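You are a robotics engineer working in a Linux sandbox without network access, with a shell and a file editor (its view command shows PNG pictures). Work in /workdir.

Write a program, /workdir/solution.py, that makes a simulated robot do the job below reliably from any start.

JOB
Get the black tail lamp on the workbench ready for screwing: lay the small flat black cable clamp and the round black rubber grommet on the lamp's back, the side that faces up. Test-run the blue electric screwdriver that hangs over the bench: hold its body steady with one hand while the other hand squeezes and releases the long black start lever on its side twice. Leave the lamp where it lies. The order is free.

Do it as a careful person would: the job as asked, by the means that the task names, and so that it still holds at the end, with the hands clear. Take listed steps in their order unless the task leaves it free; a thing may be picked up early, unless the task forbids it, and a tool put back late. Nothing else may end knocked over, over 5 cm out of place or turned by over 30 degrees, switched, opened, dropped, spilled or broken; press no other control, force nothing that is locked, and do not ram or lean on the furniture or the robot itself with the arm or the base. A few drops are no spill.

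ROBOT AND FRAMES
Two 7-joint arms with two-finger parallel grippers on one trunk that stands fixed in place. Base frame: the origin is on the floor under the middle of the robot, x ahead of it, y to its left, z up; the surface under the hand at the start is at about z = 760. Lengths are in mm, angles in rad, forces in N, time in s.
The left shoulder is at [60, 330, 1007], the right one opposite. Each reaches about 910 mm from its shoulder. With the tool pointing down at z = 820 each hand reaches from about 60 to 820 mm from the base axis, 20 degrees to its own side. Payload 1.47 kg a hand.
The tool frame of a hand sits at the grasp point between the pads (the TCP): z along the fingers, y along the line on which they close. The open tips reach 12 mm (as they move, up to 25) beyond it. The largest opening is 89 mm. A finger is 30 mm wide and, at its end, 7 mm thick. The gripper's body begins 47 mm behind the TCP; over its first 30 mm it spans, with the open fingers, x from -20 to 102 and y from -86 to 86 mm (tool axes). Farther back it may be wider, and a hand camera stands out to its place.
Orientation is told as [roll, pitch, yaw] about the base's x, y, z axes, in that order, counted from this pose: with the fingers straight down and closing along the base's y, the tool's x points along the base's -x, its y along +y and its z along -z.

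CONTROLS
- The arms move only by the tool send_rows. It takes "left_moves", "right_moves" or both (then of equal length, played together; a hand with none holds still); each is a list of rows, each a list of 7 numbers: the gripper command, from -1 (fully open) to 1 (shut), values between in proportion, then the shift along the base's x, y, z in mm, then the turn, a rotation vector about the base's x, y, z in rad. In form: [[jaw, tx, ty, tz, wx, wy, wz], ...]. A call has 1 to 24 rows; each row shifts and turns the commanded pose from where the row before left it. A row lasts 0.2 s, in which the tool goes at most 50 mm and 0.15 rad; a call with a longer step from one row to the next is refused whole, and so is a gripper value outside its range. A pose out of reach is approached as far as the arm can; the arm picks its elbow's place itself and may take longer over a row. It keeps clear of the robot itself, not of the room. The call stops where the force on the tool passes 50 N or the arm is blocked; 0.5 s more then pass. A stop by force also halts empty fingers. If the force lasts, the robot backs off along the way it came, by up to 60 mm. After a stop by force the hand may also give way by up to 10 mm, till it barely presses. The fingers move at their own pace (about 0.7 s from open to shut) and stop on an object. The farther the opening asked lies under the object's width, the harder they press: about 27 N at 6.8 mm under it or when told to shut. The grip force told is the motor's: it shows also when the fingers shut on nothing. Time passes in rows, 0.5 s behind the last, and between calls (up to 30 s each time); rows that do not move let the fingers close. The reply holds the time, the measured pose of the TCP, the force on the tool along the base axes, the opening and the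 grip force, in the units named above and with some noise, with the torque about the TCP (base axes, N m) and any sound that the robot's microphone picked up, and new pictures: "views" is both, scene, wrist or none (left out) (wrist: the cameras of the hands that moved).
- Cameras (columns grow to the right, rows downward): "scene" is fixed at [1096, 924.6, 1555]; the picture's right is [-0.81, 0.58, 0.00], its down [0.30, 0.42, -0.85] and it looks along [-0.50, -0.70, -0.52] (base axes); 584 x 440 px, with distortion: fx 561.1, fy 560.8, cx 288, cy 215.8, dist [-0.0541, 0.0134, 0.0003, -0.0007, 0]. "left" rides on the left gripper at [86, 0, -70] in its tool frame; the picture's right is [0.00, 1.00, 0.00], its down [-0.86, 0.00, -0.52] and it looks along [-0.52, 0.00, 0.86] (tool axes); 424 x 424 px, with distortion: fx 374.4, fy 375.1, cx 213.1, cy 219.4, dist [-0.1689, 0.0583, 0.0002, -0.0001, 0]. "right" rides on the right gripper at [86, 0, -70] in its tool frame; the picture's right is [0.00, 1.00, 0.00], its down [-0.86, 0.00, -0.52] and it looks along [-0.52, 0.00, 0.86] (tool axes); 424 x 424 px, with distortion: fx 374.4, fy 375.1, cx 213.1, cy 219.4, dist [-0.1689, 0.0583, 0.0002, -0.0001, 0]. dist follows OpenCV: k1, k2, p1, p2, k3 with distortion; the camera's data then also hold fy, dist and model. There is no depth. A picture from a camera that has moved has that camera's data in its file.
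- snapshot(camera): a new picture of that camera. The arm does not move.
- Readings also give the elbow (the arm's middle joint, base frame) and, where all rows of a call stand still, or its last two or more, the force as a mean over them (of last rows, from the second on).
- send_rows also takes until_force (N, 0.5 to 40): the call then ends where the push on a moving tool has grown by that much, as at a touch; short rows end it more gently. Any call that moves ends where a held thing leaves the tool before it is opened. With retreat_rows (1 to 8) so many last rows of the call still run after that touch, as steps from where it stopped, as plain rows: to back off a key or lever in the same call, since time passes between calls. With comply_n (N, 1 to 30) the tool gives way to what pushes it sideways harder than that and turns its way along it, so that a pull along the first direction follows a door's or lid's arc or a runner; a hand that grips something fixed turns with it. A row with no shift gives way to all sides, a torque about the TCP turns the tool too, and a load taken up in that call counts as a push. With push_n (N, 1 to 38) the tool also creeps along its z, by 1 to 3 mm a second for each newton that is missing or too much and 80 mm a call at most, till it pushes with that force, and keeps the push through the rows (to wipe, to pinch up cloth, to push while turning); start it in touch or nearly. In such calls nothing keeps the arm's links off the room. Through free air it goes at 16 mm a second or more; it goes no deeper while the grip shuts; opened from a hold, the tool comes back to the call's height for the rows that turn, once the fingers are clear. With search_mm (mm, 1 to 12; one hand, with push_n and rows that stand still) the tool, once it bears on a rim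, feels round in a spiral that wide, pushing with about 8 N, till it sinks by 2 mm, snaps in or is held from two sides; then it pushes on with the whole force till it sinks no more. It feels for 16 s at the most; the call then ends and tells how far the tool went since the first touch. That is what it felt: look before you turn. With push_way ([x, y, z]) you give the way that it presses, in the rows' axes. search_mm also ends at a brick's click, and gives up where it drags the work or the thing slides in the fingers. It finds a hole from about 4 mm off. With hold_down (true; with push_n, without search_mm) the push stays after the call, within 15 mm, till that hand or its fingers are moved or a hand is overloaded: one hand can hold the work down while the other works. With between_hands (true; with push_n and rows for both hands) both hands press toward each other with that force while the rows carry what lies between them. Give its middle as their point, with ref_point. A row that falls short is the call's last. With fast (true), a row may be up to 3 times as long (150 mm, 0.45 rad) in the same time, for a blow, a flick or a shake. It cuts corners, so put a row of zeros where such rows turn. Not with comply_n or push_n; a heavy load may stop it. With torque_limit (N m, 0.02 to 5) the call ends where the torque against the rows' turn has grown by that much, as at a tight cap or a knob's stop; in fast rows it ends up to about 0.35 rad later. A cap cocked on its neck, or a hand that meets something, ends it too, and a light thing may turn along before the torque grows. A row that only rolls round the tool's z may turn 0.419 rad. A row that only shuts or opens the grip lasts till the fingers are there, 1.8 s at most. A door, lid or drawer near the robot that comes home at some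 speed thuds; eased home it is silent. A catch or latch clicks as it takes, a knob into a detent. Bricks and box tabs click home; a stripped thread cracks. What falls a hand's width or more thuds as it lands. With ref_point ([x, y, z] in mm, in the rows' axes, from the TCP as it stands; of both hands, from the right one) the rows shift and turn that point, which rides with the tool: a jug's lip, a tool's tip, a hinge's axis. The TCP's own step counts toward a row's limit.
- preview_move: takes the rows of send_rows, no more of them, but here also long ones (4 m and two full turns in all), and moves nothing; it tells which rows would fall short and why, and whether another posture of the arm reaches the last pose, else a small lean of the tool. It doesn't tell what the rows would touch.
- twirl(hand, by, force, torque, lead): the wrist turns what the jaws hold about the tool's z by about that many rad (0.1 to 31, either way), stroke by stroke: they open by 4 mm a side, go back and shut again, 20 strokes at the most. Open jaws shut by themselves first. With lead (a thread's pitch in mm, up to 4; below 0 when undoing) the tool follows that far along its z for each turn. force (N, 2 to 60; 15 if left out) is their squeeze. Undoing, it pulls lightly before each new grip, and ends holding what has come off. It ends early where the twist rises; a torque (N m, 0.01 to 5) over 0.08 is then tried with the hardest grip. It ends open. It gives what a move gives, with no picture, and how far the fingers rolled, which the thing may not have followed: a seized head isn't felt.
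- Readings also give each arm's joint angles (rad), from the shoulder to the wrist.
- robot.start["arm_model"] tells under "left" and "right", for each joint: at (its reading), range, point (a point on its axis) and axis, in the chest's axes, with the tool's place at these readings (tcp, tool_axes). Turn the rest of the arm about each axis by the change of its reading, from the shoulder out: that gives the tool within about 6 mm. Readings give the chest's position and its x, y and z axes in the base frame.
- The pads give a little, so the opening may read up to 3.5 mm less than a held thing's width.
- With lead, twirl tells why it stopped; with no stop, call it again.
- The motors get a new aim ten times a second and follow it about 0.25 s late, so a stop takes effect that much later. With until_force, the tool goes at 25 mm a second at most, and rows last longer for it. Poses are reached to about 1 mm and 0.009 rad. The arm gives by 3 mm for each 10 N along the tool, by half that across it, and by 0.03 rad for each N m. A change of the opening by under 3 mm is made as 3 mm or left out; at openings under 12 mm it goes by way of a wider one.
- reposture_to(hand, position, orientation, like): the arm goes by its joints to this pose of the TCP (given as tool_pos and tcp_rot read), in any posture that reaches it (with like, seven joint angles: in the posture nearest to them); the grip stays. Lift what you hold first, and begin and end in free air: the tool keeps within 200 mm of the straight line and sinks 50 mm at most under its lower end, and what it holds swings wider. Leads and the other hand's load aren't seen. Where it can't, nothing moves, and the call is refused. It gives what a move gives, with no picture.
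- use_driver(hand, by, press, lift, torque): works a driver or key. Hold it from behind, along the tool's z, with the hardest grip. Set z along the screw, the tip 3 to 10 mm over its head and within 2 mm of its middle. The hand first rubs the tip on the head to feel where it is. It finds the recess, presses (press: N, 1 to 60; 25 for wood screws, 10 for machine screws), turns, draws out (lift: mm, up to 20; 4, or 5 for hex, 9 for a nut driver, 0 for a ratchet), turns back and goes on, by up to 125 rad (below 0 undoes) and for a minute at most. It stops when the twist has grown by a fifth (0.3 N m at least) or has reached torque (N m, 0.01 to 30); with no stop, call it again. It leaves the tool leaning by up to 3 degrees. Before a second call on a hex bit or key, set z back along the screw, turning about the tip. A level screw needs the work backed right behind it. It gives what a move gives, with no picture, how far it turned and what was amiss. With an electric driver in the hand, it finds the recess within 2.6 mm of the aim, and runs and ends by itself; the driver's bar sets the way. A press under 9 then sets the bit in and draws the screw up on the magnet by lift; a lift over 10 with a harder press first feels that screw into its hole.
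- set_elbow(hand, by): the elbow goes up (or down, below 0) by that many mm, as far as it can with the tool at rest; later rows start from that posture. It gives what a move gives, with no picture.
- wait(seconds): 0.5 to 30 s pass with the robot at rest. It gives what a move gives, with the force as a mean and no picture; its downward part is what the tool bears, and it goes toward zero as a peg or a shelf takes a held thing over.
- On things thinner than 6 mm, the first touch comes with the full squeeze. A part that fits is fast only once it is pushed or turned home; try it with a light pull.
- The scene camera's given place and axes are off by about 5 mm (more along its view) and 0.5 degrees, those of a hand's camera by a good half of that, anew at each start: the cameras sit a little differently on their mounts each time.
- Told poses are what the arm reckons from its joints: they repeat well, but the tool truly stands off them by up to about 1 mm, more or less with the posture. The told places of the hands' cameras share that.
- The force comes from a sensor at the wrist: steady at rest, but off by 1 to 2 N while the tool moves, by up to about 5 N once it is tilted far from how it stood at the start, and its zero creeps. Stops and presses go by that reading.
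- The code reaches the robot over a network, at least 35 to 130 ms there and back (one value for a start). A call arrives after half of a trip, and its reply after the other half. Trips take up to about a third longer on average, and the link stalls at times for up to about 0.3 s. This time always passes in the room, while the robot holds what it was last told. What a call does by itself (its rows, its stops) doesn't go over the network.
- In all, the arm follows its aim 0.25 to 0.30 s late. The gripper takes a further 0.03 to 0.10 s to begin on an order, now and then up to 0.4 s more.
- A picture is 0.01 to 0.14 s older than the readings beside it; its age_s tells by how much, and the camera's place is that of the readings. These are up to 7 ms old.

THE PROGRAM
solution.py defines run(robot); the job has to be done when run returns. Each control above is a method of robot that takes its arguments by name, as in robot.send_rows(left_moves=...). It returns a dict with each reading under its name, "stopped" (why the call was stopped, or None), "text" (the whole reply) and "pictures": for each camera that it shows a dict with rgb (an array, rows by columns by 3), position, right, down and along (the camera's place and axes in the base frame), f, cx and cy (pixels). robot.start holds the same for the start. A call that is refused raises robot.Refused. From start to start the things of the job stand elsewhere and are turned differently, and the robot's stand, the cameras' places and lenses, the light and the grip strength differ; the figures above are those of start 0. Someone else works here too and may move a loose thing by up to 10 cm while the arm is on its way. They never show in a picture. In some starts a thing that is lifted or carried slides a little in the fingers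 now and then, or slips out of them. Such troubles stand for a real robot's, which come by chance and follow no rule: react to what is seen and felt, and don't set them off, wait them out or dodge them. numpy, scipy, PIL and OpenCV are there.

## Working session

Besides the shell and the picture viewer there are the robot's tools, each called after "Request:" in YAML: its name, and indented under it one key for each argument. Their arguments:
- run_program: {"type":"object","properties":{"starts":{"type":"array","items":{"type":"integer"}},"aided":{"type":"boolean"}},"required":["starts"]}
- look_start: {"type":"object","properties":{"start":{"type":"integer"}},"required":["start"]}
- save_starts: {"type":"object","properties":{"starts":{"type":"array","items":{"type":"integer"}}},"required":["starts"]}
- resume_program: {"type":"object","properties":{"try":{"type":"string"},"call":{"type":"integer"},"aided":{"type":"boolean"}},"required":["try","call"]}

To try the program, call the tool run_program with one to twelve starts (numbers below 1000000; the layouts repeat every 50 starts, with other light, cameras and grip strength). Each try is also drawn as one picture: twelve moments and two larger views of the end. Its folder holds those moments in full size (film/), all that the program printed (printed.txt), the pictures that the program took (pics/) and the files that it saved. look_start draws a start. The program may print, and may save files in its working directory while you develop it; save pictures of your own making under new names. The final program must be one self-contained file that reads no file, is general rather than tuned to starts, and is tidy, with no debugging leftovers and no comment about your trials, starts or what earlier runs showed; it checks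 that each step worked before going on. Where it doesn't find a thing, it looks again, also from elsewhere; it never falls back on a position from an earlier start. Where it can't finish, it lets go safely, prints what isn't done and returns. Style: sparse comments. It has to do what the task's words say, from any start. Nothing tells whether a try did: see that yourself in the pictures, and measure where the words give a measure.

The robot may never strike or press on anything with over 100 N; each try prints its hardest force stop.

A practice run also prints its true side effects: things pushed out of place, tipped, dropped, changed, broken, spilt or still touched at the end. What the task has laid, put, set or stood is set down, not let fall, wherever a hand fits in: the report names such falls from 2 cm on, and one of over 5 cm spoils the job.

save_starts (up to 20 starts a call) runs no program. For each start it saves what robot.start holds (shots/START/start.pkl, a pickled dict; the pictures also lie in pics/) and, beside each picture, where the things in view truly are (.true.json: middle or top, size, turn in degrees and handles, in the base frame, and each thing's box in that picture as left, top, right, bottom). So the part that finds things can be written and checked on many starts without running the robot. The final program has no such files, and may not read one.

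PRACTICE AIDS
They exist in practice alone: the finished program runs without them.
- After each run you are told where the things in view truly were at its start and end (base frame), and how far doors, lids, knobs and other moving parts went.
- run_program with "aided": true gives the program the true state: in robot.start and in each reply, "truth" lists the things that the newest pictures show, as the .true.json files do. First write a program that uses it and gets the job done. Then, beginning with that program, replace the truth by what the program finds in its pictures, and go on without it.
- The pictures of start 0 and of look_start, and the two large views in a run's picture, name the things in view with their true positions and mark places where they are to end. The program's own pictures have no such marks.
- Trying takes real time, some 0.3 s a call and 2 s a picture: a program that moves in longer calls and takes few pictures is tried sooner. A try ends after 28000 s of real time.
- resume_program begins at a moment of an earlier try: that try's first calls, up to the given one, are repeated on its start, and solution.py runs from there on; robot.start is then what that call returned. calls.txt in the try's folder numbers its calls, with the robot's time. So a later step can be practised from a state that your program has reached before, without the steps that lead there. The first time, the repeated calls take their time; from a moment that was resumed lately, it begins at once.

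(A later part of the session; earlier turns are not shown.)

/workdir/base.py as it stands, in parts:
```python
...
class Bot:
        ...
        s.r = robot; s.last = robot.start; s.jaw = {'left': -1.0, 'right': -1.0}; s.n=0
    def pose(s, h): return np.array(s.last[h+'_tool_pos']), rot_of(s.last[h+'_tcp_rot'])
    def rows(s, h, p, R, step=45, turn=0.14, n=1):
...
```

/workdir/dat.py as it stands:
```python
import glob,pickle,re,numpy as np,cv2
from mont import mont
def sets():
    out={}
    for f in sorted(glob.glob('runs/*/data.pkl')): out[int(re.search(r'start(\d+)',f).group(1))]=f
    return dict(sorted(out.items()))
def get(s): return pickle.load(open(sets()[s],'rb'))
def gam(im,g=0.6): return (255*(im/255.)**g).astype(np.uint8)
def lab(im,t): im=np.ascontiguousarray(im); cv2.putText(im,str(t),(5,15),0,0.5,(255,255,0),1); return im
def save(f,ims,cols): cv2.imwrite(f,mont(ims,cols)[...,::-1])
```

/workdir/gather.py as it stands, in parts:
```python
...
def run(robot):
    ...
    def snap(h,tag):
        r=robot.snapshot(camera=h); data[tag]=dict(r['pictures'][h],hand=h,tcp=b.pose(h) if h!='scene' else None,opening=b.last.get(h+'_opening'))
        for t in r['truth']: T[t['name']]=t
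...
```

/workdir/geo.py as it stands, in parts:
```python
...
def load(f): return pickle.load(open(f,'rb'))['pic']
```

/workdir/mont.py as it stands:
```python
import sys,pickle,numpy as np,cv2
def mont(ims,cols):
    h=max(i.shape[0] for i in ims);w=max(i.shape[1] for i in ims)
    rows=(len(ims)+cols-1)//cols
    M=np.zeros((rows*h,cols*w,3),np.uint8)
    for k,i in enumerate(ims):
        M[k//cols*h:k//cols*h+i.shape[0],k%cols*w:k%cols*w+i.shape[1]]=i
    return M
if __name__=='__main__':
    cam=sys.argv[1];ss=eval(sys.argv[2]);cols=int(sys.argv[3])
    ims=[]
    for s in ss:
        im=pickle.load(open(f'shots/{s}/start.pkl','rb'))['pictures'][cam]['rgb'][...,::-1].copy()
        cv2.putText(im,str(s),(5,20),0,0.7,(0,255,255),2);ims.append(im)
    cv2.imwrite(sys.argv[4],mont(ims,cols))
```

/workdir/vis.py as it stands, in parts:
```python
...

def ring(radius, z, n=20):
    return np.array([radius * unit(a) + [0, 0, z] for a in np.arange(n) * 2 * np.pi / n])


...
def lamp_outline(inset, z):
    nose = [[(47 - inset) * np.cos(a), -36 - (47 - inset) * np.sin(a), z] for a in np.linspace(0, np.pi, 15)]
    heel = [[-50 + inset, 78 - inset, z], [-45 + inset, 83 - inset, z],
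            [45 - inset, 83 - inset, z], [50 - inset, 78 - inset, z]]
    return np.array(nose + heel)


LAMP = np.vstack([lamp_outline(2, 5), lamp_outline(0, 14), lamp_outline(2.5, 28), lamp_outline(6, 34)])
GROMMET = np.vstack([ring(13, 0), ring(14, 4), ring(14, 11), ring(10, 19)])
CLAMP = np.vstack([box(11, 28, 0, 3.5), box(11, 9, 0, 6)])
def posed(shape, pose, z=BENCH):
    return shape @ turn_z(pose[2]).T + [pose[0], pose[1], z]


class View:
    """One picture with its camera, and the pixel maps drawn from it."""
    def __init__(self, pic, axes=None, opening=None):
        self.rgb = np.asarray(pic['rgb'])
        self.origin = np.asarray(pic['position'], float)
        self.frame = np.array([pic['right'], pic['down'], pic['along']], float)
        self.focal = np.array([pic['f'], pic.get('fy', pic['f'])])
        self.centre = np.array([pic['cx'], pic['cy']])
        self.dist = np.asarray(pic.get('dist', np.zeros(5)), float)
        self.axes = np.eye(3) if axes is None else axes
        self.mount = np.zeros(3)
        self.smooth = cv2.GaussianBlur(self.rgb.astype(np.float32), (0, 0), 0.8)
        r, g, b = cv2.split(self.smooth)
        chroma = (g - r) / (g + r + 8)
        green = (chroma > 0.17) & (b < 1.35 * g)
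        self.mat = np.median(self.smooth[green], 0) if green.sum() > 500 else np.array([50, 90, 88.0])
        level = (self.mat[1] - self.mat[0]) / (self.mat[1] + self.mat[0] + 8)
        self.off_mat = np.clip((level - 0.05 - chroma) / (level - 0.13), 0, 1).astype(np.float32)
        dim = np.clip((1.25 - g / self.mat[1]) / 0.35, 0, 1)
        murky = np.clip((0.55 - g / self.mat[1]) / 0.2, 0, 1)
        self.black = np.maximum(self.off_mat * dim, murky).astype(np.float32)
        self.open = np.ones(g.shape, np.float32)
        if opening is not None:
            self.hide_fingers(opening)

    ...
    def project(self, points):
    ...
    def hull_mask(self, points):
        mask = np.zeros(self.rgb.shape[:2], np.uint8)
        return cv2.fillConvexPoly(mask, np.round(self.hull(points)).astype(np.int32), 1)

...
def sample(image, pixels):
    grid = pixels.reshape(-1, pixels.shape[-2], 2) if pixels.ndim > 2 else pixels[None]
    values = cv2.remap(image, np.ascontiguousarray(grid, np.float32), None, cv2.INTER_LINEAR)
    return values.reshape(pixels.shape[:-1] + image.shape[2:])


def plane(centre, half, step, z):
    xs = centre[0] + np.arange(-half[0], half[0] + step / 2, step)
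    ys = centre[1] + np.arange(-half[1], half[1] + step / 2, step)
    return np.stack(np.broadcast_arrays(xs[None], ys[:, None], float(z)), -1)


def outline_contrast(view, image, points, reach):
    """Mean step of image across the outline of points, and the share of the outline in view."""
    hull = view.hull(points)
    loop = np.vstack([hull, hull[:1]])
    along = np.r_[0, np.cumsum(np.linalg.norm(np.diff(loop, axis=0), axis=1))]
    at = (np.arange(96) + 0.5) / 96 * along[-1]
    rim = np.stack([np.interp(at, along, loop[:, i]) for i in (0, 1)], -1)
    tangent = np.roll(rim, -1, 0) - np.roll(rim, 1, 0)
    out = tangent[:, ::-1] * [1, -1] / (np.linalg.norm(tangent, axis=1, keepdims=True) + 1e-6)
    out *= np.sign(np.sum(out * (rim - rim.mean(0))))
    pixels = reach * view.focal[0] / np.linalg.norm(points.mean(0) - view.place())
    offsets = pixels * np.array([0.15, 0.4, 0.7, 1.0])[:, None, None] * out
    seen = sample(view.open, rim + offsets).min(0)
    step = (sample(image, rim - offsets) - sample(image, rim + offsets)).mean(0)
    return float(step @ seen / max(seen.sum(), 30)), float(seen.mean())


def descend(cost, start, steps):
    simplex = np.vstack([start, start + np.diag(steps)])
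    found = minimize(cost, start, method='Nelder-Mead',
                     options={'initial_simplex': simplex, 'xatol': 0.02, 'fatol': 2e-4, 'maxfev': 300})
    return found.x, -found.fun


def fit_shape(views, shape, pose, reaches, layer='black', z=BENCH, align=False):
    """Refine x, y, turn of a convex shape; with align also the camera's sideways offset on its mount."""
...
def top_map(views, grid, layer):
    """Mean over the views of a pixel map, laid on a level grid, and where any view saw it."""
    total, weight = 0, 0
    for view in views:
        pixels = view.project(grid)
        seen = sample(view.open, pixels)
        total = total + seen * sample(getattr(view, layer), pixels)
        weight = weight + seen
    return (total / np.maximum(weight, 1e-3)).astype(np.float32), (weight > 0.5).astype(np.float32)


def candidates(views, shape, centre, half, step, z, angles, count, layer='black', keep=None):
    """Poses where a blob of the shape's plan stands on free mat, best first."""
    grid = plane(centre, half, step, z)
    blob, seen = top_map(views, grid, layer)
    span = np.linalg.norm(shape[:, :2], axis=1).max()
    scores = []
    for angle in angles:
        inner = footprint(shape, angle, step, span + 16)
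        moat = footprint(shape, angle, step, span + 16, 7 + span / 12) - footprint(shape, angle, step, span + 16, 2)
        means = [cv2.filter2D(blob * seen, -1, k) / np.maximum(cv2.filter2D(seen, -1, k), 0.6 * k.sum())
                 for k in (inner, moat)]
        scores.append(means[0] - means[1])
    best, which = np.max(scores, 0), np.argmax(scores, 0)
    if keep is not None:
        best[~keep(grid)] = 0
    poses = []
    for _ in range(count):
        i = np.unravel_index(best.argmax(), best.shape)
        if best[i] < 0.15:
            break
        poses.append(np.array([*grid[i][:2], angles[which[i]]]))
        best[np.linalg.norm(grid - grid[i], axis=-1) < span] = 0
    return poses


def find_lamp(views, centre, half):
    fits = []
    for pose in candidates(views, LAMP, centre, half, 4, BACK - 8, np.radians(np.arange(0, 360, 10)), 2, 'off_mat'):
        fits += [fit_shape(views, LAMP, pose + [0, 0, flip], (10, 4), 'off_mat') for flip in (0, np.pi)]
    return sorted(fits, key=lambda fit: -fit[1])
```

```bash
cd /workdir; python3 - <<'E'
import re
s=open('vis.py').read()
a=s.index("        green = (chroma"); b=s.index("        self.open = np.ones")
s=s[:a]+'''        blueness = (b - g) / (b + g + 8)
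        green = (chroma > 0.17) & (np.abs(blueness) < 0.13)
        colour = np.median(self.smooth[green], 0) if green.sum() > 500 else np.array([50, 90, 88.0])
        level = (colour[1] - colour[0]) / (colour[1] + colour[0] + 8)
        self.tint = (colour[2] - colour[1]) / (colour[2] + colour[1] + 8)
        plain = ramp(np.abs(blueness - self.tint), 0.14, 0.08) * ramp(chroma, -0.2, -0.1)
        self.mat = plain * ramp(chroma, 0.08, level - 0.06) * ramp(g / colour[1], 0.35, 0.55)
        self.grey = plain * (1 - self.mat) * ramp(g / colour[1], 2.2, 1.7)
        self.black = self.grey * ramp(g / colour[1], 1.3, 1.0)
'''+s[b:]
s=s.replace('''def ring(''','''def ramp(values, zero, one):
    return np.clip((values - zero) / (one - zero), 0, 1).astype(np.float32)


def ring(''')
s=s.replace("step = (sample(image, rim - offsets) - sample(image, rim + offsets)).mean(0)","step = (sample(image, rim - offsets) + sample(view.mat, rim + offsets) - 1).mean(0)")
s=s.replace("    blob, seen = top_map(views, grid, layer)\n","    blob, seen = top_map(views, grid, layer)\n    mat = top_map(views, grid, 'mat')[0]\n")
s=s.replace('''        means = [cv2.filter2D(blob * seen, -1, k) / np.maximum(cv2.filter2D(seen, -1, k), 0.6 * k.sum())
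                 for k in (inner, moat)]
        scores.append(means[0] - means[1])''','''        means = [cv2.filter2D(m * seen, -1, k) / np.maximum(cv2.filter2D(seen, -1, k), 0.7 * k.sum())
                 for m, k in ((blob, inner), (mat, moat))]
        scores.append(means[0] ** 2 * means[1])''')
s=s.replace("'off_mat'","'grey'")
s+='''

def clutter(view, lamp):
    """Pixels that show neither bare mat nor the smooth back of the lamp."""
    light = np.log(cv2.GaussianBlur(view.smooth.mean(2), (0, 0), 0.6) + 12)
    slope = np.hypot(cv2.Sobel(light, -1, 1, 0), cv2.Sobel(light, -1, 0, 1)) / 8
    hollow = cv2.morphologyEx(light, cv2.MORPH_BLACKHAT, disc(8))
    rough = ((slope > 0.04) | (hollow > 0.25)).astype(np.uint8)
    rough = cv2.morphologyEx(rough, cv2.MORPH_CLOSE, disc(4))
    on_lamp = cv2.dilate(view.hull_mask(posed(LAMP, lamp)), disc(2)) > 0
    return np.where(on_lamp, rough, view.mat < 0.5).astype(np.uint8)


def disc(radius):
    return cv2.getStructuringElement(cv2.MORPH_ELLIPSE, (2 * radius + 1,) * 2)


def carve(views, masks, grid, heights):
    """Cells over the grid, level by level, that every view shows as cluttered."""
    levels = []
    for z in heights:
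        free, seen = 0, 0
        for view, mask in zip(views, masks):
            pixels = view.project(grid + [0, 0, z])
            open_ = sample(view.open, pixels) > 0.9
            free = free + (open_ & (sample(mask, pixels) == 0))
            seen = seen + open_
        levels.append((free == 0) & (seen >= 2))
    return np.array(levels)
'''
open('vis.py','w').write(s)
E
cat > t1.py <<'E'
from dat import *
from vis import *
import time
def V(p): return View(p,p['tcp'][1],p['opening'])
def err(p,L,mod=360): return (p[:2]-L['centre'][:2]).round().astype(int).tolist()+[int(round((np.degrees(p[2])-L['yaw']+mod/2)%mod-mod/2))]
ims=[];im2=[]
for s in sets():
    D=get(s); d=D['pics']; T=D['truth']
    sur=[V(d['sur_l']),V(d['sur_r'])]
    t=time.time(); f=find_lamp(sur,(500,0),(260,480)); L=T['black tail lamp']
    print(s,'lamp',[(err(p,L),round(float(sc),2)) for p,sc in f])
    for name,shape,z,ang,tag in (('rubber grommet',GROMMET,770,[0],'g'),('black cable clamp',CLAMP,763,np.radians(np.arange(0,180,15)),'c')):
        cs=candidates(sur,shape,(500,0),(260,480),1.5,z,ang,5)
        fs=sorted([fit_shape(sur,shape,c,(4,)) for c in cs],key=lambda f:-f[1])
        print('   ',tag,[(err(p,T[name],180)[:2],round(float(sc),2)) for p,sc in fs[:4]])
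    vs=[V(d[f'lampg{k}']) for k in range(4)]
    p,sc=fit_shape(vs,LAMP,f[0][0],(8,3),'grey',align=True); print('    orbit',err(p,L),round(sc,2),vs[0].mount.round(1))
    ms=[cv2.dilate(clutter(v,p),disc(1)) for v in vs]
    g=plane((0,0),(100,110),1,0)[::-1]; G=posed(g,p,0); hs=np.arange(797,875,2.)
    t=time.time(); occ=carve(vs,ms,G,hs); print(time.time()-t)
    H=(occ*(hs-790)[:,None,None]).max(0)
    im=cv2.applyColorMap((H*3).astype(np.uint8),cv2.COLORMAP_JET)[...,::-1].copy(); im[H==0]=0
    im[np.abs(ndimage.distance_transform_edt(cv2.fillConvexPoly(np.zeros(H.shape,np.uint8),cv2.convexHull((lamp_outline(6,0)[:,:2]*[1,-1]+[100,110]).astype(np.int32)),1))-1)<.5]=255
    ims.append(lab(cv2.resize(im,(301,331),interpolation=0),s))
    v=vs[1]; im2.append(cv2.resize(np.where(ms[1][...,None]>0,gam(v.rgb)//2+np.array([100,0,0],np.uint8),gam(v.rgb)),(301,301)))
save('v/a.png',ims+im2,6)
E
python3 t1.py
```

```text
0 lamp [([-2, 1, 0], 0.65), ([8, 13, -179], 0.33), ([-262, -273, -138], 0.23), ([-260, -274, 45], 0.2)]
    g [([4, -1], 0.56), ([185, 410], 0.32), ([247, 365], 0.24), ([108, 284], 0.2)]
    c [([-1, 2], 0.69), ([-159, -195], 0.36), ([32, 221], 0.36), ([96, 175], 0.34)]
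    orbit [1, 0, 0] 0.7 [-1.1 -1.4  0. ]
0.31772875785827637
1 lamp [([6, 0, 0], 0.36), ([412, -414, -65], 0.34), ([412, -413, 119], 0.31), ([0, 4, 176], 0.21)]
    g [([1, 1], 0.8), ([-177, 88], 0.36), ([249, -324], 0.3), ([254, -93], 0.29)]
    c [([0, 0], 0.75), ([365, 131], 0.42), ([121, 221], 0.42), ([-56, 320], 0.38)]
    orbit [5, -4, -2] 0.29 [ 0.5 -1.3  0. ]
0.33712100982666016
2 lamp [([2, -4, 0], 0.49), ([-150, -217, 80], 0.34), ([-150, -221, -97], 0.33), ([-2, -4, 175], 0.27)]
    g [([2, -4], 0.86), ([156, 261], 0.26), ([-55, -195], 0.24), ([-67, -118], 0.23)]
    c [([5, 1], 0.73), ([-117, 530], 0.41), ([58, 785], 0.39), ([39, 784], 0.38)]
    orbit [-1, 0, 0] 0.48 [2.  3.1 0. ]
0.3747711181640625
3 lamp [([1, 3, 1], 0.44), ([-154, 430, -7], 0.31), ([-154, 419, 177], 0.29), ([-1, 1, 175], 0.27)]
    g [([-3, 3], 0.86), ([31, -356], 0.21), ([184, -218], 0.2), ([34, -218], 0.2)]
    c [([0, 1], 0.61), ([-195, 226], 0.41), ([-162, -143], 0.36), ([-170, -2], 0.26)]
    orbit [-1, 3, -1] 0.47 [-1.  -1.4  0. ]
0.34502291679382324
23 lamp [([1, -1, 1], 0.48), ([-110, -269, 179], 0.3), ([-110, -261, -5], 0.29), ([0, -3, 176], 0.28)]
    g [([-4, 1], 0.75), ([-214, -561], 0.36), ([-134, -556], 0.34), ([-200, -415], 0.19)]
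    c [([-4, 0], 0.69), ([119, -235], 0.45), ([220, 275], 0.45), ([86, -297], 0.39)]
    orbit [0, -2, 1] 0.37 [-5. -1.  0.]
0.37738871574401855
26 lamp [([-3, 2, -3], 0.46), ([-9, -5, 172], 0.3), ([-312, -494, -149], 0.3), ([-312, -470, 28], 0.28)]
    g [([0, 0], 0.79), ([69, -157], 0.26), ([-35, -261], 0.25), ([92, -170], 0.23)]
    c [([-1, 1], 0.57), ([91, 325], 0.45), ([196, 156], 0.33), ([166, 177], 0.31)]
    orbit [0, -1, 0] 0.51 [ 1.5 -0.9  0. ]
0.36034655570983887
```

View /workdir/v/a.png

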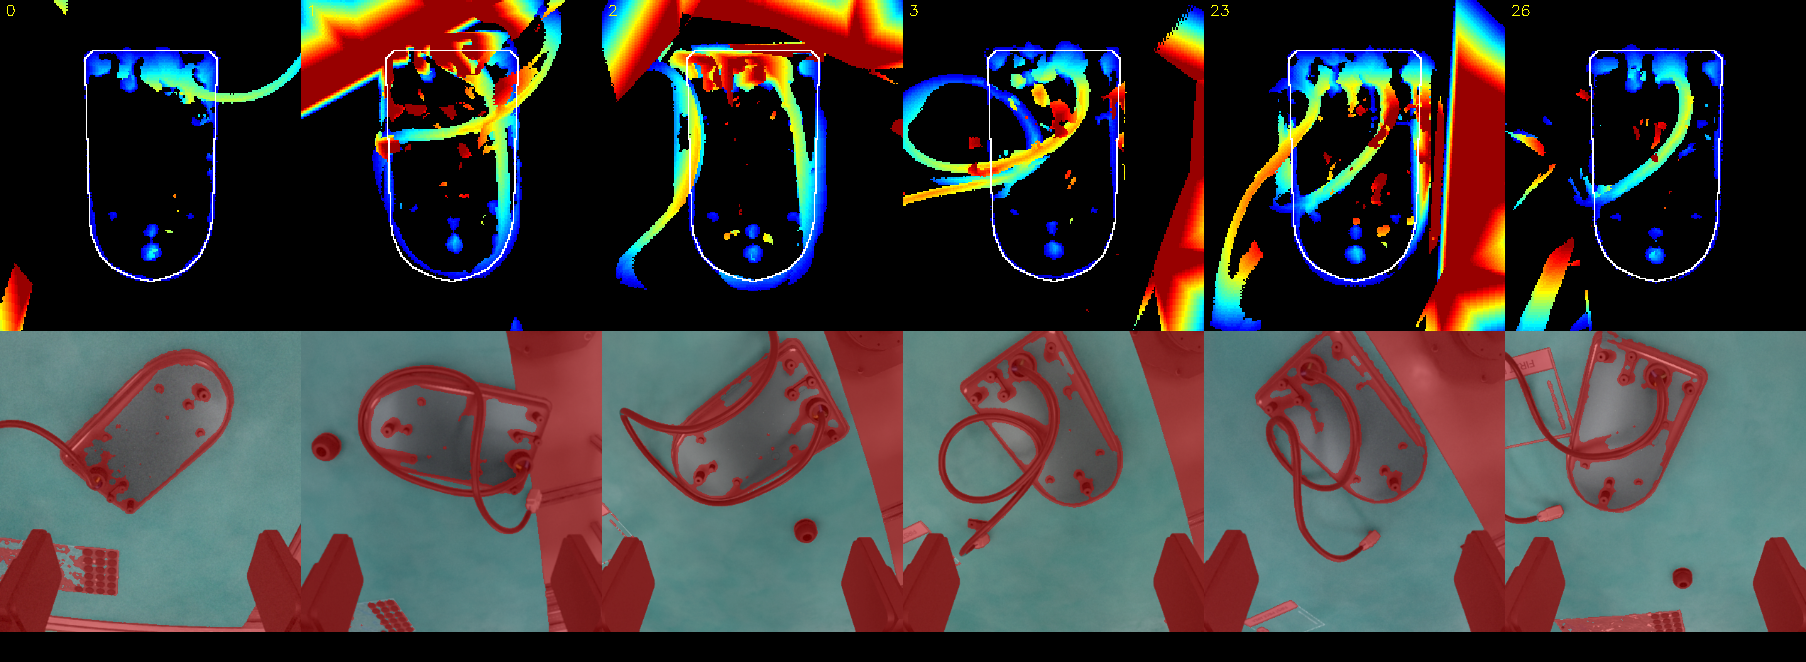

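```bash
cd /workdir; python3 - <<'E'
import json,numpy as np
from dat import *
from vis import *
o=[];tz=[]
for s in range(35):
    T={}
    for c in ['scene','left','right']:
        for t in json.load(open(f'shots/{s}/pics/000_{c}.true.json'))['things']: T[t['name']]=t
    L=T['black tail lamp']['centre'];D=T['electric screwdriver']['centre']
    r=[int(min(max(np.hypot(X[0]-60,X[1]-y) for X in (T[n]['centre'],L)) for y in (330,-330))) for n in ('rubber grommet','black cable clamp')]
    dd=[int(np.hypot(X[0]-D[0],X[1]-D[1])) for X in (L,T['rubber grommet']['centre'],T['black cable clamp']['centre'])]
    o.append((s,r,dd)); 
    if 'lamp lead' in T: tz.append(T['lamp lead']['top_z'])
print(sorted([(max(r),s) for s,r,_ in o])[-8:]); print(sorted([(min(d),s,d) for s,r,d in o])[:8]); print(sorted(tz))
ims=[]
for s in sets():
    D=get(s); c=np.array(D['truth']['electric screwdriver']['centre'])
    for k in ('near_l','near_r'):
        p=D['pics'][k]; v=View(p)
        A=np.radians(np.arange(-280,20,1.)); Z=np.arange(965,885,-.5)
        P=np.stack(np.broadcast_arrays(c[0]+13.7*np.cos(A)[None],c[1]+13.7*np.sin(A)[None],Z[:,None]),-1)
        im=sample(v.rgb,v.project(P)); vis=(np.stack([np.cos(A),np.sin(A)],-1)@(v.origin[:2]-c[:2]))>14; im[:,~vis]=0
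        for a in range(-270,20,30): cv2.line(im,(a+280,0),(a+280,8),(255,0,0))
        ims.append(lab(im,s))
        if k=='near_l': print(s,im[80,55:65].mean(0))
    ims.append(cv2.resize(gam(np.max([D['pics'][k]['rgb'] for k in ('far_r','near_r','sur_r')],0))[260:],(300,160)))
save('v/a.png',ims,6)
E
```

```text
[(671, 21), (675, 22), (679, 8), (679, 28), (680, 14), (684, 25), (692, 12), (700, 16)]
[(126, 8, [126, 358, 428]), (129, 26, [129, 287, 261]), (135, 19, [290, 135, 419]), (144, 15, [286, 144, 364]), (147, 28, [147, 388, 357]), (148, 3, [304, 385, 148]), (151, 16, [151, 351, 304]), (155, 21, [155, 359, 337])]
[824.0, 827.0, 831.0, 831.0, 832.0, 832.0, 832.0, 833.0, 835.0, 836.0, 836.0, 837.0, 839.0, 839.0, 840.0, 841.0, 842.0, 843.0, 844.0, 844.0, 845.0, 846.0, 846.0, 849.0, 853.0, 854.0]
0 [ 46.9 109.9 167.9]
1 [ 35.6  95.4 150.3]
2 [ 40.7  98.8 152.3]
3 [ 41.7 103.  154.9]
23 [ 37.3  95.3 151.7]
26 [ 42.4 101.9 157.6]
```

View /workdir/v/a.png

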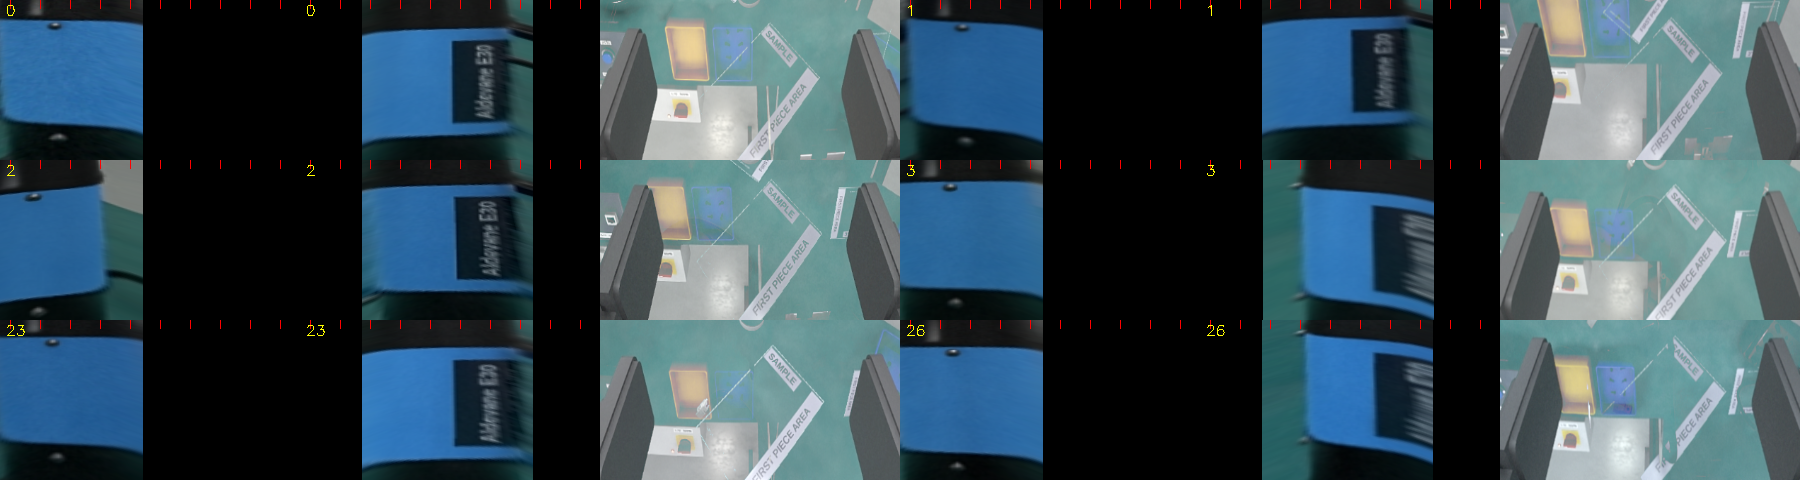

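```bash
cd /workdir; cp vis.py vis_old.py; cat > main.py <<'E'
"""Test-run the hanging screwdriver, then lay the cable clamp and the grommet on the lamp's back."""
import warnings
from collections import namedtuple

import cv2
import numpy as np
from scipy import ndimage
from scipy.optimize import minimize
from scipy.spatial.transform import Rotation

BENCH = 760.0
BACK = BENCH + 34
CARRY = BENCH + 140
OPEN = 88.8
REACH = 705.0
DOWN = np.diag([-1.0, 1.0, -1.0])
SLEEVE_RADIUS, SLEEVE_LENGTH = 13.7, 55.0


class Trouble(Exception):
    pass


# Geometry

def unit(angle):
    return np.array([np.cos(angle), np.sin(angle), 0.0])


def wrap(angle):
    return (angle + np.pi) % (2 * np.pi) - np.pi


def turn_z(angle):
    c, s = np.cos(angle), np.sin(angle)
    return np.array([[c, -s, 0], [s, c, 0], [0, 0, 1.0]])


def level_axes(heading, dip):
    """Tool axes with the fingers pointing along heading and the camera on top."""
    z = np.cos(dip) * unit(heading) - [0, 0, np.sin(dip)]
    y = unit(heading - np.pi / 2)
    return np.column_stack([np.cross(y, z), y, z])


def tip_reach(opening):
    return np.sqrt(55 ** 2 - (35.5 - (OPEN - opening) / 2) ** 2) - 30


def ring(radius, z, n=20):
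    return np.array([radius * unit(a) + [0, 0, z] for a in np.arange(n) * 2 * np.pi / n])


def box(x, y, z0, z1):
    return np.array([[i * x / 2, j * y / 2, z] for i in (-1, 1) for j in (-1, 1) for z in (z0, z1)])


def patch(x, y0, y1, step=3.5):
    xs = np.linspace(-x, x, int(2 * x / step) + 2)
    ys = np.linspace(y0, y1, int((y1 - y0) / step) + 2)
    return np.array([[a, b, 0] for a in xs for b in ys])


def plane(centre, half, step, z):
    xs = centre[0] + np.arange(-half[0], half[0] + step / 2, step)
    ys = centre[1] + np.arange(-half[1], half[1] + step / 2, step)
    return np.stack(np.broadcast_arrays(xs[None], ys[:, None], float(z)), -1)


def posed(shape, pose, z=BENCH):
    return shape @ turn_z(pose[2]).T + [pose[0], pose[1], z]


def spread(shape, poses):
    """Plan positions of a shape's points at each of many poses."""
    c, s = np.cos(poses[:, 2:]), np.sin(poses[:, 2:])
    return np.stack([poses[:, :1] + c * shape[:, 0] - s * shape[:, 1],
                     poses[:, 1:2] + s * shape[:, 0] + c * shape[:, 1]], -1)


def gap(a, b):
    return float(np.hypot(a[0] - b[0], a[1] - b[1]))


def lamp_outline(inset, z):
    nose = [(inset - 47) * unit(a) + [0, -36, z] for a in np.linspace(0, np.pi, 15)]
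    heel = [[side * (x - inset), y - inset, z] for side in (-1, 1) for x, y in ((50, 78), (45, 83))]
    return np.vstack([nose, heel])


LAMP = np.vstack([lamp_outline(2, 5), lamp_outline(0, 14), lamp_outline(2.5, 28), lamp_outline(6, 34)])
# x, y, radius, height above the back
POSTS = np.array([[0, -58, 4, 10], [-36, 65, 3.5, 13], [36, 65, 3.5, 13], [-15, 55, 3, 12], [-15, 73, 3, 12],
                  [9, 66, 9, 14], [0, -44, 3, 6], [29, 30, 2.5, 4], [27, -35, 2.5, 2], [-27, -35, 2.5, 2]])
GROMMET = np.vstack([ring(13, 0), ring(14, 4), ring(14, 11), ring(10, 19)])
CLAMP = np.vstack([box(11, 28, 0, 3.5), box(11, 9, 0, 6)])
HAND_PLAN = np.vstack([patch(14, -86, 86, 28), patch(62, -25, 25, 25), patch(23, -22, 22, 22) - [82, 0, 0]])

# A grip: yaw from the part's own, width between the pads, tips above the part's base
Grip = namedtuple('Grip', 'turn width lift')
Part = namedtuple('Part', 'name shape height turns grips slide')
PARTS = [
    Part('cable clamp', CLAMP, 6, np.radians(np.arange(0, 180, 15)),
         [Grip(np.pi / 2, 11, 0.8), Grip(0, 28, 0.6)], 7),
    Part('rubber grommet', GROMMET, 19, [0.0],
         [Grip(a, 28, 3.0) for a in np.radians(np.arange(0, 180, 15))], 3),
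]


# Pictures

def ramp(values, zero, one):
    return np.clip((values - zero) / (one - zero), 0, 1).astype(np.float32)


def disc(radius):
    return cv2.getStructuringElement(cv2.MORPH_ELLIPSE, (2 * radius + 1,) * 2)


def sample(image, pixels):
    flat = np.asarray(pixels, np.float32).reshape(-1, 2)
    padded = np.vstack([flat, np.zeros((-len(flat) % 512, 2), np.float32)]).reshape(-1, 512, 2)
    return cv2.remap(image, padded, None, cv2.INTER_LINEAR).ravel()[:len(flat)].reshape(pixels.shape[:-1])


class View:
    """One picture of a hand's camera, and the pixel maps drawn from it."""

    def __init__(self, picture, axes, opening, mount):
        self.origin = np.asarray(picture['position'], float)
        self.frame = np.array([picture['right'], picture['down'], picture['along']], float)
        self.focal = np.array([picture['f'], picture.get('fy', picture['f'])])
        self.centre = np.array([picture['cx'], picture['cy']])
        self.dist = np.asarray(picture.get('dist', np.zeros(5)), float)
        self.axes, self.mount = axes, np.zeros(3)
        self.draw_layers(cv2.GaussianBlur(np.asarray(picture['rgb'], np.float32), (0, 0), 0.8))
        self.hide_fingers(opening)
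        self.mount = np.array(mount, float)

    def draw_layers(self, rgb):
        r, g, b = cv2.split(rgb)
        chroma, blueness = (g - r) / (g + r + 8), (b - g) / (b + g + 8)
        green = (chroma > 0.17) & (np.abs(blueness) < 0.13)
        if green.sum() < 500:
            raise Trouble('the bench mat is not in view')
        level, tint, shade = (np.median(layer[green]) for layer in (chroma, blueness, g))
        plain = ramp(np.abs(blueness - tint), 0.14, 0.08) * ramp(chroma, -0.2, -0.1)
        self.mat = plain * ramp(chroma, 0.08, level - 0.06) * ramp(g / shade, 0.35, 0.55)
        self.grey = plain * (1 - self.mat) * ramp(g / shade, 2.2, 1.7)
        self.black = self.grey * ramp(g / shade, 1.3, 1.0)
        self.blue = ramp(blueness - tint, 0.08, 0.14) * ramp(chroma, 0.2, 0.28) * ramp(b / shade, 0.6, 0.9)
        light = np.log(cv2.GaussianBlur(rgb.mean(2), (0, 0), 0.6) + 12)
        self.slope = np.hypot(cv2.Sobel(light, -1, 1, 0), cv2.Sobel(light, -1, 0, 1)) / 8
        self.hollow = cv2.morphologyEx(light, cv2.MORPH_BLACKHAT, disc(8))
        self.light = light

    def hide_fingers(self, opening):
        self.open = np.ones_like(self.mat)
        tcp = self.origin - self.axes @ [86, 0, -70]
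        for side in (-1, 1):
            finger = np.array([[x, side * (opening / 2 + y), tip_reach(opening) + z] for x in (-18, 19)
                               for y, z in ((-4, 3), (11, 3), (24, -35), (24, -55), (-4, -55))])
            self.open[self.hull_mask(tcp + finger @ self.axes.T) > 0] = 0
        if opening < 32:
            held = box(36, opening, -10, tip_reach(opening) + 12)
            self.open[self.hull_mask(tcp + held @ self.axes.T) > 0] = 0

    def place(self):
        return self.origin + self.axes @ self.mount

    def project(self, points):
        p = (points - self.place()) @ self.frame.T
        depth = np.maximum(p[..., 2], 1e-3)
        x, y = p[..., 0] / depth, p[..., 1] / depth
        k1, k2, p1, p2, k3 = self.dist
        r2 = np.minimum(x * x + y * y, 1.3)
        gain = 1 + r2 * (k1 + r2 * (k2 + r2 * k3))
        u = x * gain + 2 * p1 * x * y + p2 * (r2 + 2 * x * x)
        v = y * gain + p1 * (r2 + 2 * y * y) + 2 * p2 * x * y
        return np.clip(np.stack([u, v], -1) * self.focal + self.centre, -3000, 3000).astype(np.float32)

    def ray(self, pixel):
        k = np.array([[self.focal[0], 0, self.centre[0]], [0, self.focal[1], self.centre[1]], [0, 0, 1]])
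        x, y = cv2.undistortPoints(np.array([[pixel]], float), k, self.dist)[0, 0]
        way = np.array([x, y, 1.0]) @ self.frame
        return way / np.linalg.norm(way)

    def hull(self, points):
        return cv2.convexHull(self.project(points))[:, 0]

    def hull_mask(self, points):
        return cv2.fillConvexPoly(np.zeros(self.mat.shape, np.uint8), np.round(self.hull(points)).astype(np.int32), 1)

    def rim(self, points, reach):
        """Pixels just inside and just outside the outline of a convex body."""
        hull = self.hull(points)
        loop = np.vstack([hull, hull[:1]])
        along = np.r_[0, np.cumsum(np.linalg.norm(np.diff(loop, axis=0), axis=1))]
        at = (np.arange(96) + 0.5) / 96 * along[-1]
        rim = np.stack([np.interp(at, along, loop[:, i]) for i in (0, 1)], -1)
        tangent = np.roll(rim, -1, 0) - np.roll(rim, 1, 0)
        out = tangent[:, ::-1] * [1, -1] / (np.linalg.norm(tangent, axis=1, keepdims=True) + 1e-6)
        out *= np.sign(np.sum(out * (rim - rim.mean(0))))
        pixels = reach * self.focal[0] / np.linalg.norm(points.mean(0) - self.place())
        offsets = pixels * np.array([0.15, 0.4, 0.7, 1.0])[:, None, None] * out
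        return rim - offsets, rim + offsets


def finger_offset(views):
    """How far the camera sits sideways off its told place, from the symmetry of the open fingers."""
    fingers = np.min([view.black for view in views], 0) > 0.5
    centre, middles = views[0].centre, []
    split = int(centre[0])
    for row in fingers[int(centre[1]) + 85:int(centre[1]) + 125]:
        left, right = np.flatnonzero(row[:split]), np.flatnonzero(row[split:])
        if len(left) and len(right):
            middles.append((left[-1] + split + right[0]) / 2)
    offset = (centre[0] - np.median(middles)) * 122 / views[0].focal[0] if middles else 0.0
    return float(offset) if abs(offset) < 8 else 0.0


# Finding the lamp and the parts

def on_mat(views, points, reach, layer='black'):
    """How cleanly a body's outline parts the given layer from the mat."""
    total = weight = 0.0
    for view in views:
        inside, outside = view.rim(points, reach)
        seen = sample(view.open, outside).min(0)
        total += seen @ (sample(getattr(view, layer), inside) + sample(view.mat, outside) - 1).mean(0)
        weight += seen.sum()
    return total / max(weight, 60)


def post_shade(views, pose, reach):
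    """How dark the flanks of the lamp's posts show, against the back beside them."""
    feet = posed(POSTS[:7] * [1, 1, 0, 0.3] @ np.eye(4)[:, [0, 1, 3]].reshape(4, 3), pose, BACK)
    total = weight = 0.0
    for view in views:
        toward = (view.place() - feet) * [1, 1, 0]
        toward /= np.linalg.norm(toward, axis=1, keepdims=True)
        flanks = feet + 0.8 * POSTS[:7, 2:3] * toward
        pixels = view.project(flanks + ring(reach / 3, 0, 6)[:, None])
        seen = sample(view.open, pixels)
        total += np.sum(seen * np.minimum(sample(view.hollow, pixels), 0.7))
        weight += seen.sum()
    return total / max(weight, 24)


def lamp_mark(views, pose, reach):
    return on_mat(views, posed(LAMP, pose), reach, 'grey') + post_shade(views, pose, reach)


def fit(views, mark, pose, span, reaches, align=False):
    """Climb mark(pose, reach) over x, y and turn; with align, also over the camera's offset on its mount."""
    def cost(q):
        if align:
            for view in views:
                view.mount = np.array([q[3], q[4], 0])
        return -mark(np.array([q[0], q[1], q[2] / span]), reach) + 4e-4 * np.sum(q[3:] ** 2)

    q = np.r_[pose[:2], pose[2] * span, views[0].mount[:2] if align else []]
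    for reach in reaches:
        simplex = np.vstack([q, q + np.eye(len(q)) * reach / 2])
        q = minimize(cost, q, method='Nelder-Mead',
                     options={'initial_simplex': simplex, 'xatol': 0.05, 'fatol': 3e-4, 'maxfev': 250}).x
    score = -cost(q)
    return np.array([q[0], q[1], q[2] / span]), score


def fit_lamp(views, pose, reaches=(10, 4), align=False):
    return fit(views, lambda p, reach: lamp_mark(views, p, reach), pose, 80, reaches, align)


def fit_part(views, part, pose, reaches=(4,), align=False):
    return fit(views, lambda p, reach: on_mat(views, posed(part.shape, p), reach), pose, 14, reaches, align)


def footprint(shape, angle, step, half, grow=0.0):
    size = 2 * int(half / step) + 1
    corners = cv2.convexHull((posed(shape, [0, 0, angle])[:, :2] / step + size // 2).astype(np.float32))
    mask = cv2.fillConvexPoly(np.zeros((size, size), np.uint8), np.round(corners * 16).astype(np.int32), 1, shift=4)
    return (ndimage.distance_transform_edt(1 - mask) * step <= grow).astype(np.float32)


def top_map(views, grid, layer):
    """Mean over the views of a pixel map, laid on a level grid, and where any view saw it."""
    total = weight = 0
    for view in views:
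        pixels = view.project(grid)
        seen = sample(view.open, pixels)
        total, weight = total + seen * sample(getattr(view, layer), pixels), weight + seen
    return (total / np.maximum(weight, 1e-3)).astype(np.float32), (weight > 0.5).astype(np.float32)


def blobs(views, shape, grid, turns, count, layer):
    """Poses where a blob of the shape's plan stands on free mat, best first."""
    step = grid[0, 1, 0] - grid[0, 0, 0]
    (blob, seen), (mat, _) = top_map(views, grid, layer), top_map(views, grid, 'mat')
    span = np.linalg.norm(shape[:, :2], axis=1).max()
    scores = []
    for turn in turns:
        inner, near, far = (footprint(shape, turn, step, span + 16, grow) for grow in (0, 2, 7 + span / 12))
        body, moat = (cv2.filter2D(m * seen, -1, k) / np.maximum(cv2.filter2D(seen, -1, k), 0.7 * k.sum())
                      for m, k in ((blob, inner), (mat, far - near)))
        scores.append(body ** 2 * moat)
    best, which = np.max(scores, 0), np.argmax(scores, 0)
    poses = []
    while len(poses) < count and best.max() > 0.1:
        i = np.unravel_index(best.argmax(), best.shape)
        poses.append(np.array([*grid[i][:2], turns[which[i]]]))
        best[np.linalg.norm(grid - grid[i], axis=-1) < span] = 0
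    return poses


def ranked(fits):
    return sorted(fits, key=lambda found: -found[1])


def spot_lamp(views, centre, half):
    poses = blobs(views, LAMP, plane(centre, half, 4, BACK - 8), np.radians(np.arange(0, 360, 10)), 3, 'grey')
    return ranked(fit_lamp(views, pose + [0, 0, flip]) for pose in poses for flip in (0, np.pi))


def spot_part(views, part, centre, half, count=6):
    poses = blobs(views, part.shape, plane(centre, half, 1.5, BENCH + part.height / 2), part.turns, count, 'black')
    return ranked(fit_part(views, part, pose) for pose in poses)


# What stands in the way

class Relief:
    """Heights of whatever stands or arches over a square of bench, carved from several views."""

    HALF = 110

    def __init__(self, views, centre, floor, lamp):
        self.grid = plane(centre, (self.HALF, self.HALF), 1, 0)
        masks = [self.clutter(view, lamp) for view in views]
        heights = np.arange(floor + 4, BENCH + 102, 2)
        cells = np.array([self.carve(views, masks, z) for z in heights])
        labels, count = ndimage.label(cells, np.ones((3, 3, 3)))
        real = np.bincount(labels.ravel(), minlength=count + 1) > 400
        real[np.unique(labels[0])] = True
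        self.cells, self.heights = cells & real[labels], heights
        self.top = (self.cells * heights[:, None, None]).max(0)

    @staticmethod
    def clutter(view, lamp):
        rough = cv2.morphologyEx(((view.slope > 0.045) | (view.hollow > 0.25)).astype(np.uint8),
                                 cv2.MORPH_CLOSE, disc(4))
        on_lamp = view.hull_mask(posed(LAMP, lamp)) > 0
        near_edge = cv2.dilate(rough, disc(5)) > 0
        return cv2.dilate(np.where(on_lamp, rough, near_edge & (view.mat < 0.5)).astype(np.uint8), disc(1))

    def carve(self, views, masks, z):
        free = seen = 0
        for view, mask in zip(views, masks):
            pixels = view.project(self.grid + [0, 0, z])
            in_view = sample(view.open, pixels) > 0.9
            free, seen = free + (in_view & (sample(mask, pixels) == 0)), seen + in_view
        return (free == 0) & (seen >= min(3, len(views) - 1))

    def pixels(self, points):
        return (points[..., :2] - self.grid[0, 0, :2]).astype(np.float32)

    def mask(self, points, grow=0):
        hull = np.round(cv2.convexHull(self.pixels(points))).astype(np.int32)
        return cv2.dilate(cv2.fillConvexPoly(np.zeros(self.top.shape, np.uint8), hull, 1), disc(grow)) > 0

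    def add(self, points):
        self.top = np.maximum(self.top, self.mask(points) * points[:, 2].max())

    def remove(self, points, grow):
        own = self.mask(points, grow) & (self.heights < points[:, 2].max() + 4 * grow)[:, None, None]
        self.cells &= ~own
        self.top = (self.cells * self.heights[:, None, None]).max(0)

    def room(self, shape, poses, z):
        """Least signed distance from the shape, lowered to z at each pose, to anything higher."""
        blocked = self.top > z
        if not blocked.any():
            return np.full(len(poses), 50.0)
        field = ndimage.distance_transform_edt(~blocked) - ndimage.distance_transform_edt(blocked)
        pixels = np.clip(self.pixels(spread(shape, poses)), 0, 2 * self.HALF)
        distances = sample(field.astype(np.float32), pixels)
        return distances.min(1) - 25 * np.mean(distances < 0, 1)

    def hand_room(self, poses, opening, tips):
        """The same for both fingers and their knuckles."""
        rooms = []
        for height, half, inner, outer in ((0, 15, 0, 7), (6, 9, 7, 13), (30, 13, 0, 18), (44, 7, 18, 34),
                                           (56, 7, 34, 55)):
            side = patch(half, opening / 2 + inner, opening / 2 + outer, 4.5)
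            rooms.append(self.room(np.vstack([side, -side]), poses, tips + height) + height / 15)
        return np.min(rooms, 0)


# Finding the screwdriver

def blue_patches(view):
    patches = []
    for contour in cv2.findContours((view.blue > 0.5).astype(np.uint8), cv2.RETR_EXTERNAL, cv2.CHAIN_APPROX_NONE)[0]:
        m = cv2.moments(cv2.convexHull(contour))
        if m['m00'] > 120:
            patches.append((view.ray([m['m10'] / m['m00'], m['m01'] / m['m00']]), m['m00']))
    return patches


def sleeve_misfit(view, point, ray, area):
    sleeve = np.vstack([ring(SLEEVE_RADIUS, z) for z in (-SLEEVE_LENGTH / 2, SLEEVE_LENGTH / 2)]) + point
    ratio = area / max(cv2.contourArea(view.hull(sleeve)), 1)
    return np.linalg.norm(np.cross(point - view.place(), ray)) / 10 + abs(np.log(ratio)) / 0.5


def spot_sleeve(views):
    """Middle of the blue sleeve from two views, or None."""
    found = []
    for first in blue_patches(views[0]):
        for second in blue_patches(views[1]):
            across = [np.eye(3) - np.outer(ray, ray) for ray, _ in (first, second)]
            point = np.linalg.lstsq(sum(across), sum(a @ v.place() for a, v in zip(across, views)), rcond=None)[0]
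            found.append((point, -max(sleeve_misfit(v, point, *p) for v, p in zip(views, (first, second)))))
    found = ranked(found)
    return found[0][0] if found and found[0][1] > -1.5 else None


def lever_heading(views, sleeve):
    """The way the lever stands out, from where it and the label beside it cover the blue."""
    angles = np.radians(np.arange(0, 360, 2))
    normals = np.array([unit(a) for a in angles])
    skin = sleeve + SLEEVE_RADIUS * normals[:, None] + np.outer(np.linspace(-14, 14, 9), [0, 0, 1])
    votes = np.zeros(len(angles))
    for view in views:
        toward = (view.place() - sleeve) * [1, 1, 0]
        facing = normals @ toward / np.linalg.norm(toward)
        votes += np.clip(facing - 0.35, 0, 1) * (0.5 - sample(view.blue, view.project(skin)).mean(1))
    covered = np.abs(wrap(angles[None] - angles[:, None] + np.radians(33))) <= np.radians(53)
    return float(wrap(angles[np.argmax(covered @ votes)]))


# The arms

class Hand:
    LEVEL_POSTURE = [0.2, -0.7, 0.0, 2.8, 2.2, 0.6, -2.3]
    DOWN_POSTURE = [0.8, -0.5, -0.3, 1.9, -0.2, 1.6, -2.6]

    def __init__(self, job, name):
        self.job, self.name = job, name
        self.side = 1 if name == 'left' else -1
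        self.shoulder = np.array([60.0, 330.0 * self.side, 0.0])
        self.asked = OPEN
        self.mount = np.zeros(3)
        self.holding = None

    def read(self, key):
        return self.job.reply[f'{self.name}_{key}']

    @property
    def position(self):
        return np.array(self.read('tool_pos'))

    @property
    def axes(self):
        return Rotation.from_euler('xyz', self.read('tcp_rot')).as_matrix() @ DOWN

    @property
    def tips(self):
        return self.position[2] - tip_reach(self.read('opening'))

    def bearing(self, point):
        return np.arctan2(point[1] - self.shoulder[1], point[0] - self.shoulder[0])

    def yaw_at(self, point, swing):
        """Yaw for a swing of the wrist, counted from its stop with the camera toward the shoulder."""
        return self.bearing(point) + self.side * swing

    def swing(self, point, yaw):
        return (self.side * (yaw - self.bearing(point)) + 0.6) % (2 * np.pi) - 0.6

    @property
    def yaw(self):
        return self.yaw_at(self.position, self.swing(self.position, np.arctan2(-self.axes[1, 0], -self.axes[0, 0])))

    def grips(self, width):
        return abs(self.read('opening') - width) < max(4, width / 5) and self.read('gripper_force') > 5

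    def send(self, steps, **options):
        jaw = float(np.clip(1 - 2 * self.asked / OPEN, -1, 1))
        rows = [[jaw, *map(float, step)] for step in steps]
        for i in range(0, len(rows), 24):
            self.job.reply = self.job.robot.send_rows(**{self.name + '_moves': rows[i:i + 24]}, **options)
            if self.job.reply['stopped']:
                break
        return self.job.reply['stopped']

    def follow(self, path, **options):
        poses = [(self.position, self.axes)] + path
        return self.send([np.r_[b[0] - a[0], Rotation.from_matrix(b[1] @ a[1].T).as_rotvec()]
                          for a, b in zip(poses, poses[1:])], **options)

    def straight(self, position, axes, step):
        start, start_axes = self.position, self.axes
        turn = Rotation.from_matrix(axes @ start_axes.T).as_rotvec()
        n = int(max(np.linalg.norm(position - start) / step, np.linalg.norm(turn) / 0.12)) + 1
        return [(start + (position - start) * k / n, Rotation.from_rotvec(turn * k / n).as_matrix() @ start_axes)
                for k in range(1, n + 1)]

    def arrive(self, path):
        stopped = self.follow(path)
        if stopped:
            raise Trouble(f'the {self.name} arm stopped: {stopped}')
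        position, axes = path[-1]
        if np.linalg.norm(self.position - position) > 2.5:
            self.follow(self.straight(position, axes, 20))
        if np.linalg.norm(self.position - position) > 6 or Rotation.from_matrix(self.axes @ axes.T).magnitude() > 0.06:
            raise Trouble(f'the {self.name} arm fell short of {np.round(position)}')

    def move(self, position, axes=None, step=40):
        self.arrive(self.straight(np.asarray(position, float), self.axes if axes is None else axes, step))

    def feel(self, position, axes, step, force):
        """Move until a touch; tells whether there was one."""
        return bool(self.follow(self.straight(np.asarray(position, float), axes, step), until_force=force))

    def set_opening(self, opening, rows=3):
        self.asked = opening
        self.send([np.zeros(6)] * rows)

    def reposture(self, position, axes, posture):
        with warnings.catch_warnings():
            warnings.simplefilter('ignore')
            angles = Rotation.from_matrix(axes @ DOWN).as_euler('xyz').tolist()
        self.job.reply = self.job.robot.reposture_to(hand=self.name, position=[float(x) for x in position],
                                                     orientation=angles, like=posture)

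    def travel(self, position, yaw):
        """Go with the fingers down, above the bench's clutter and clear of the screwdriver."""
        here, there = np.r_[self.position, self.yaw], np.r_[position, yaw]
        for back in (0, 50, 100, 150, 200):
            limit = max(here[0], there[0]) - back
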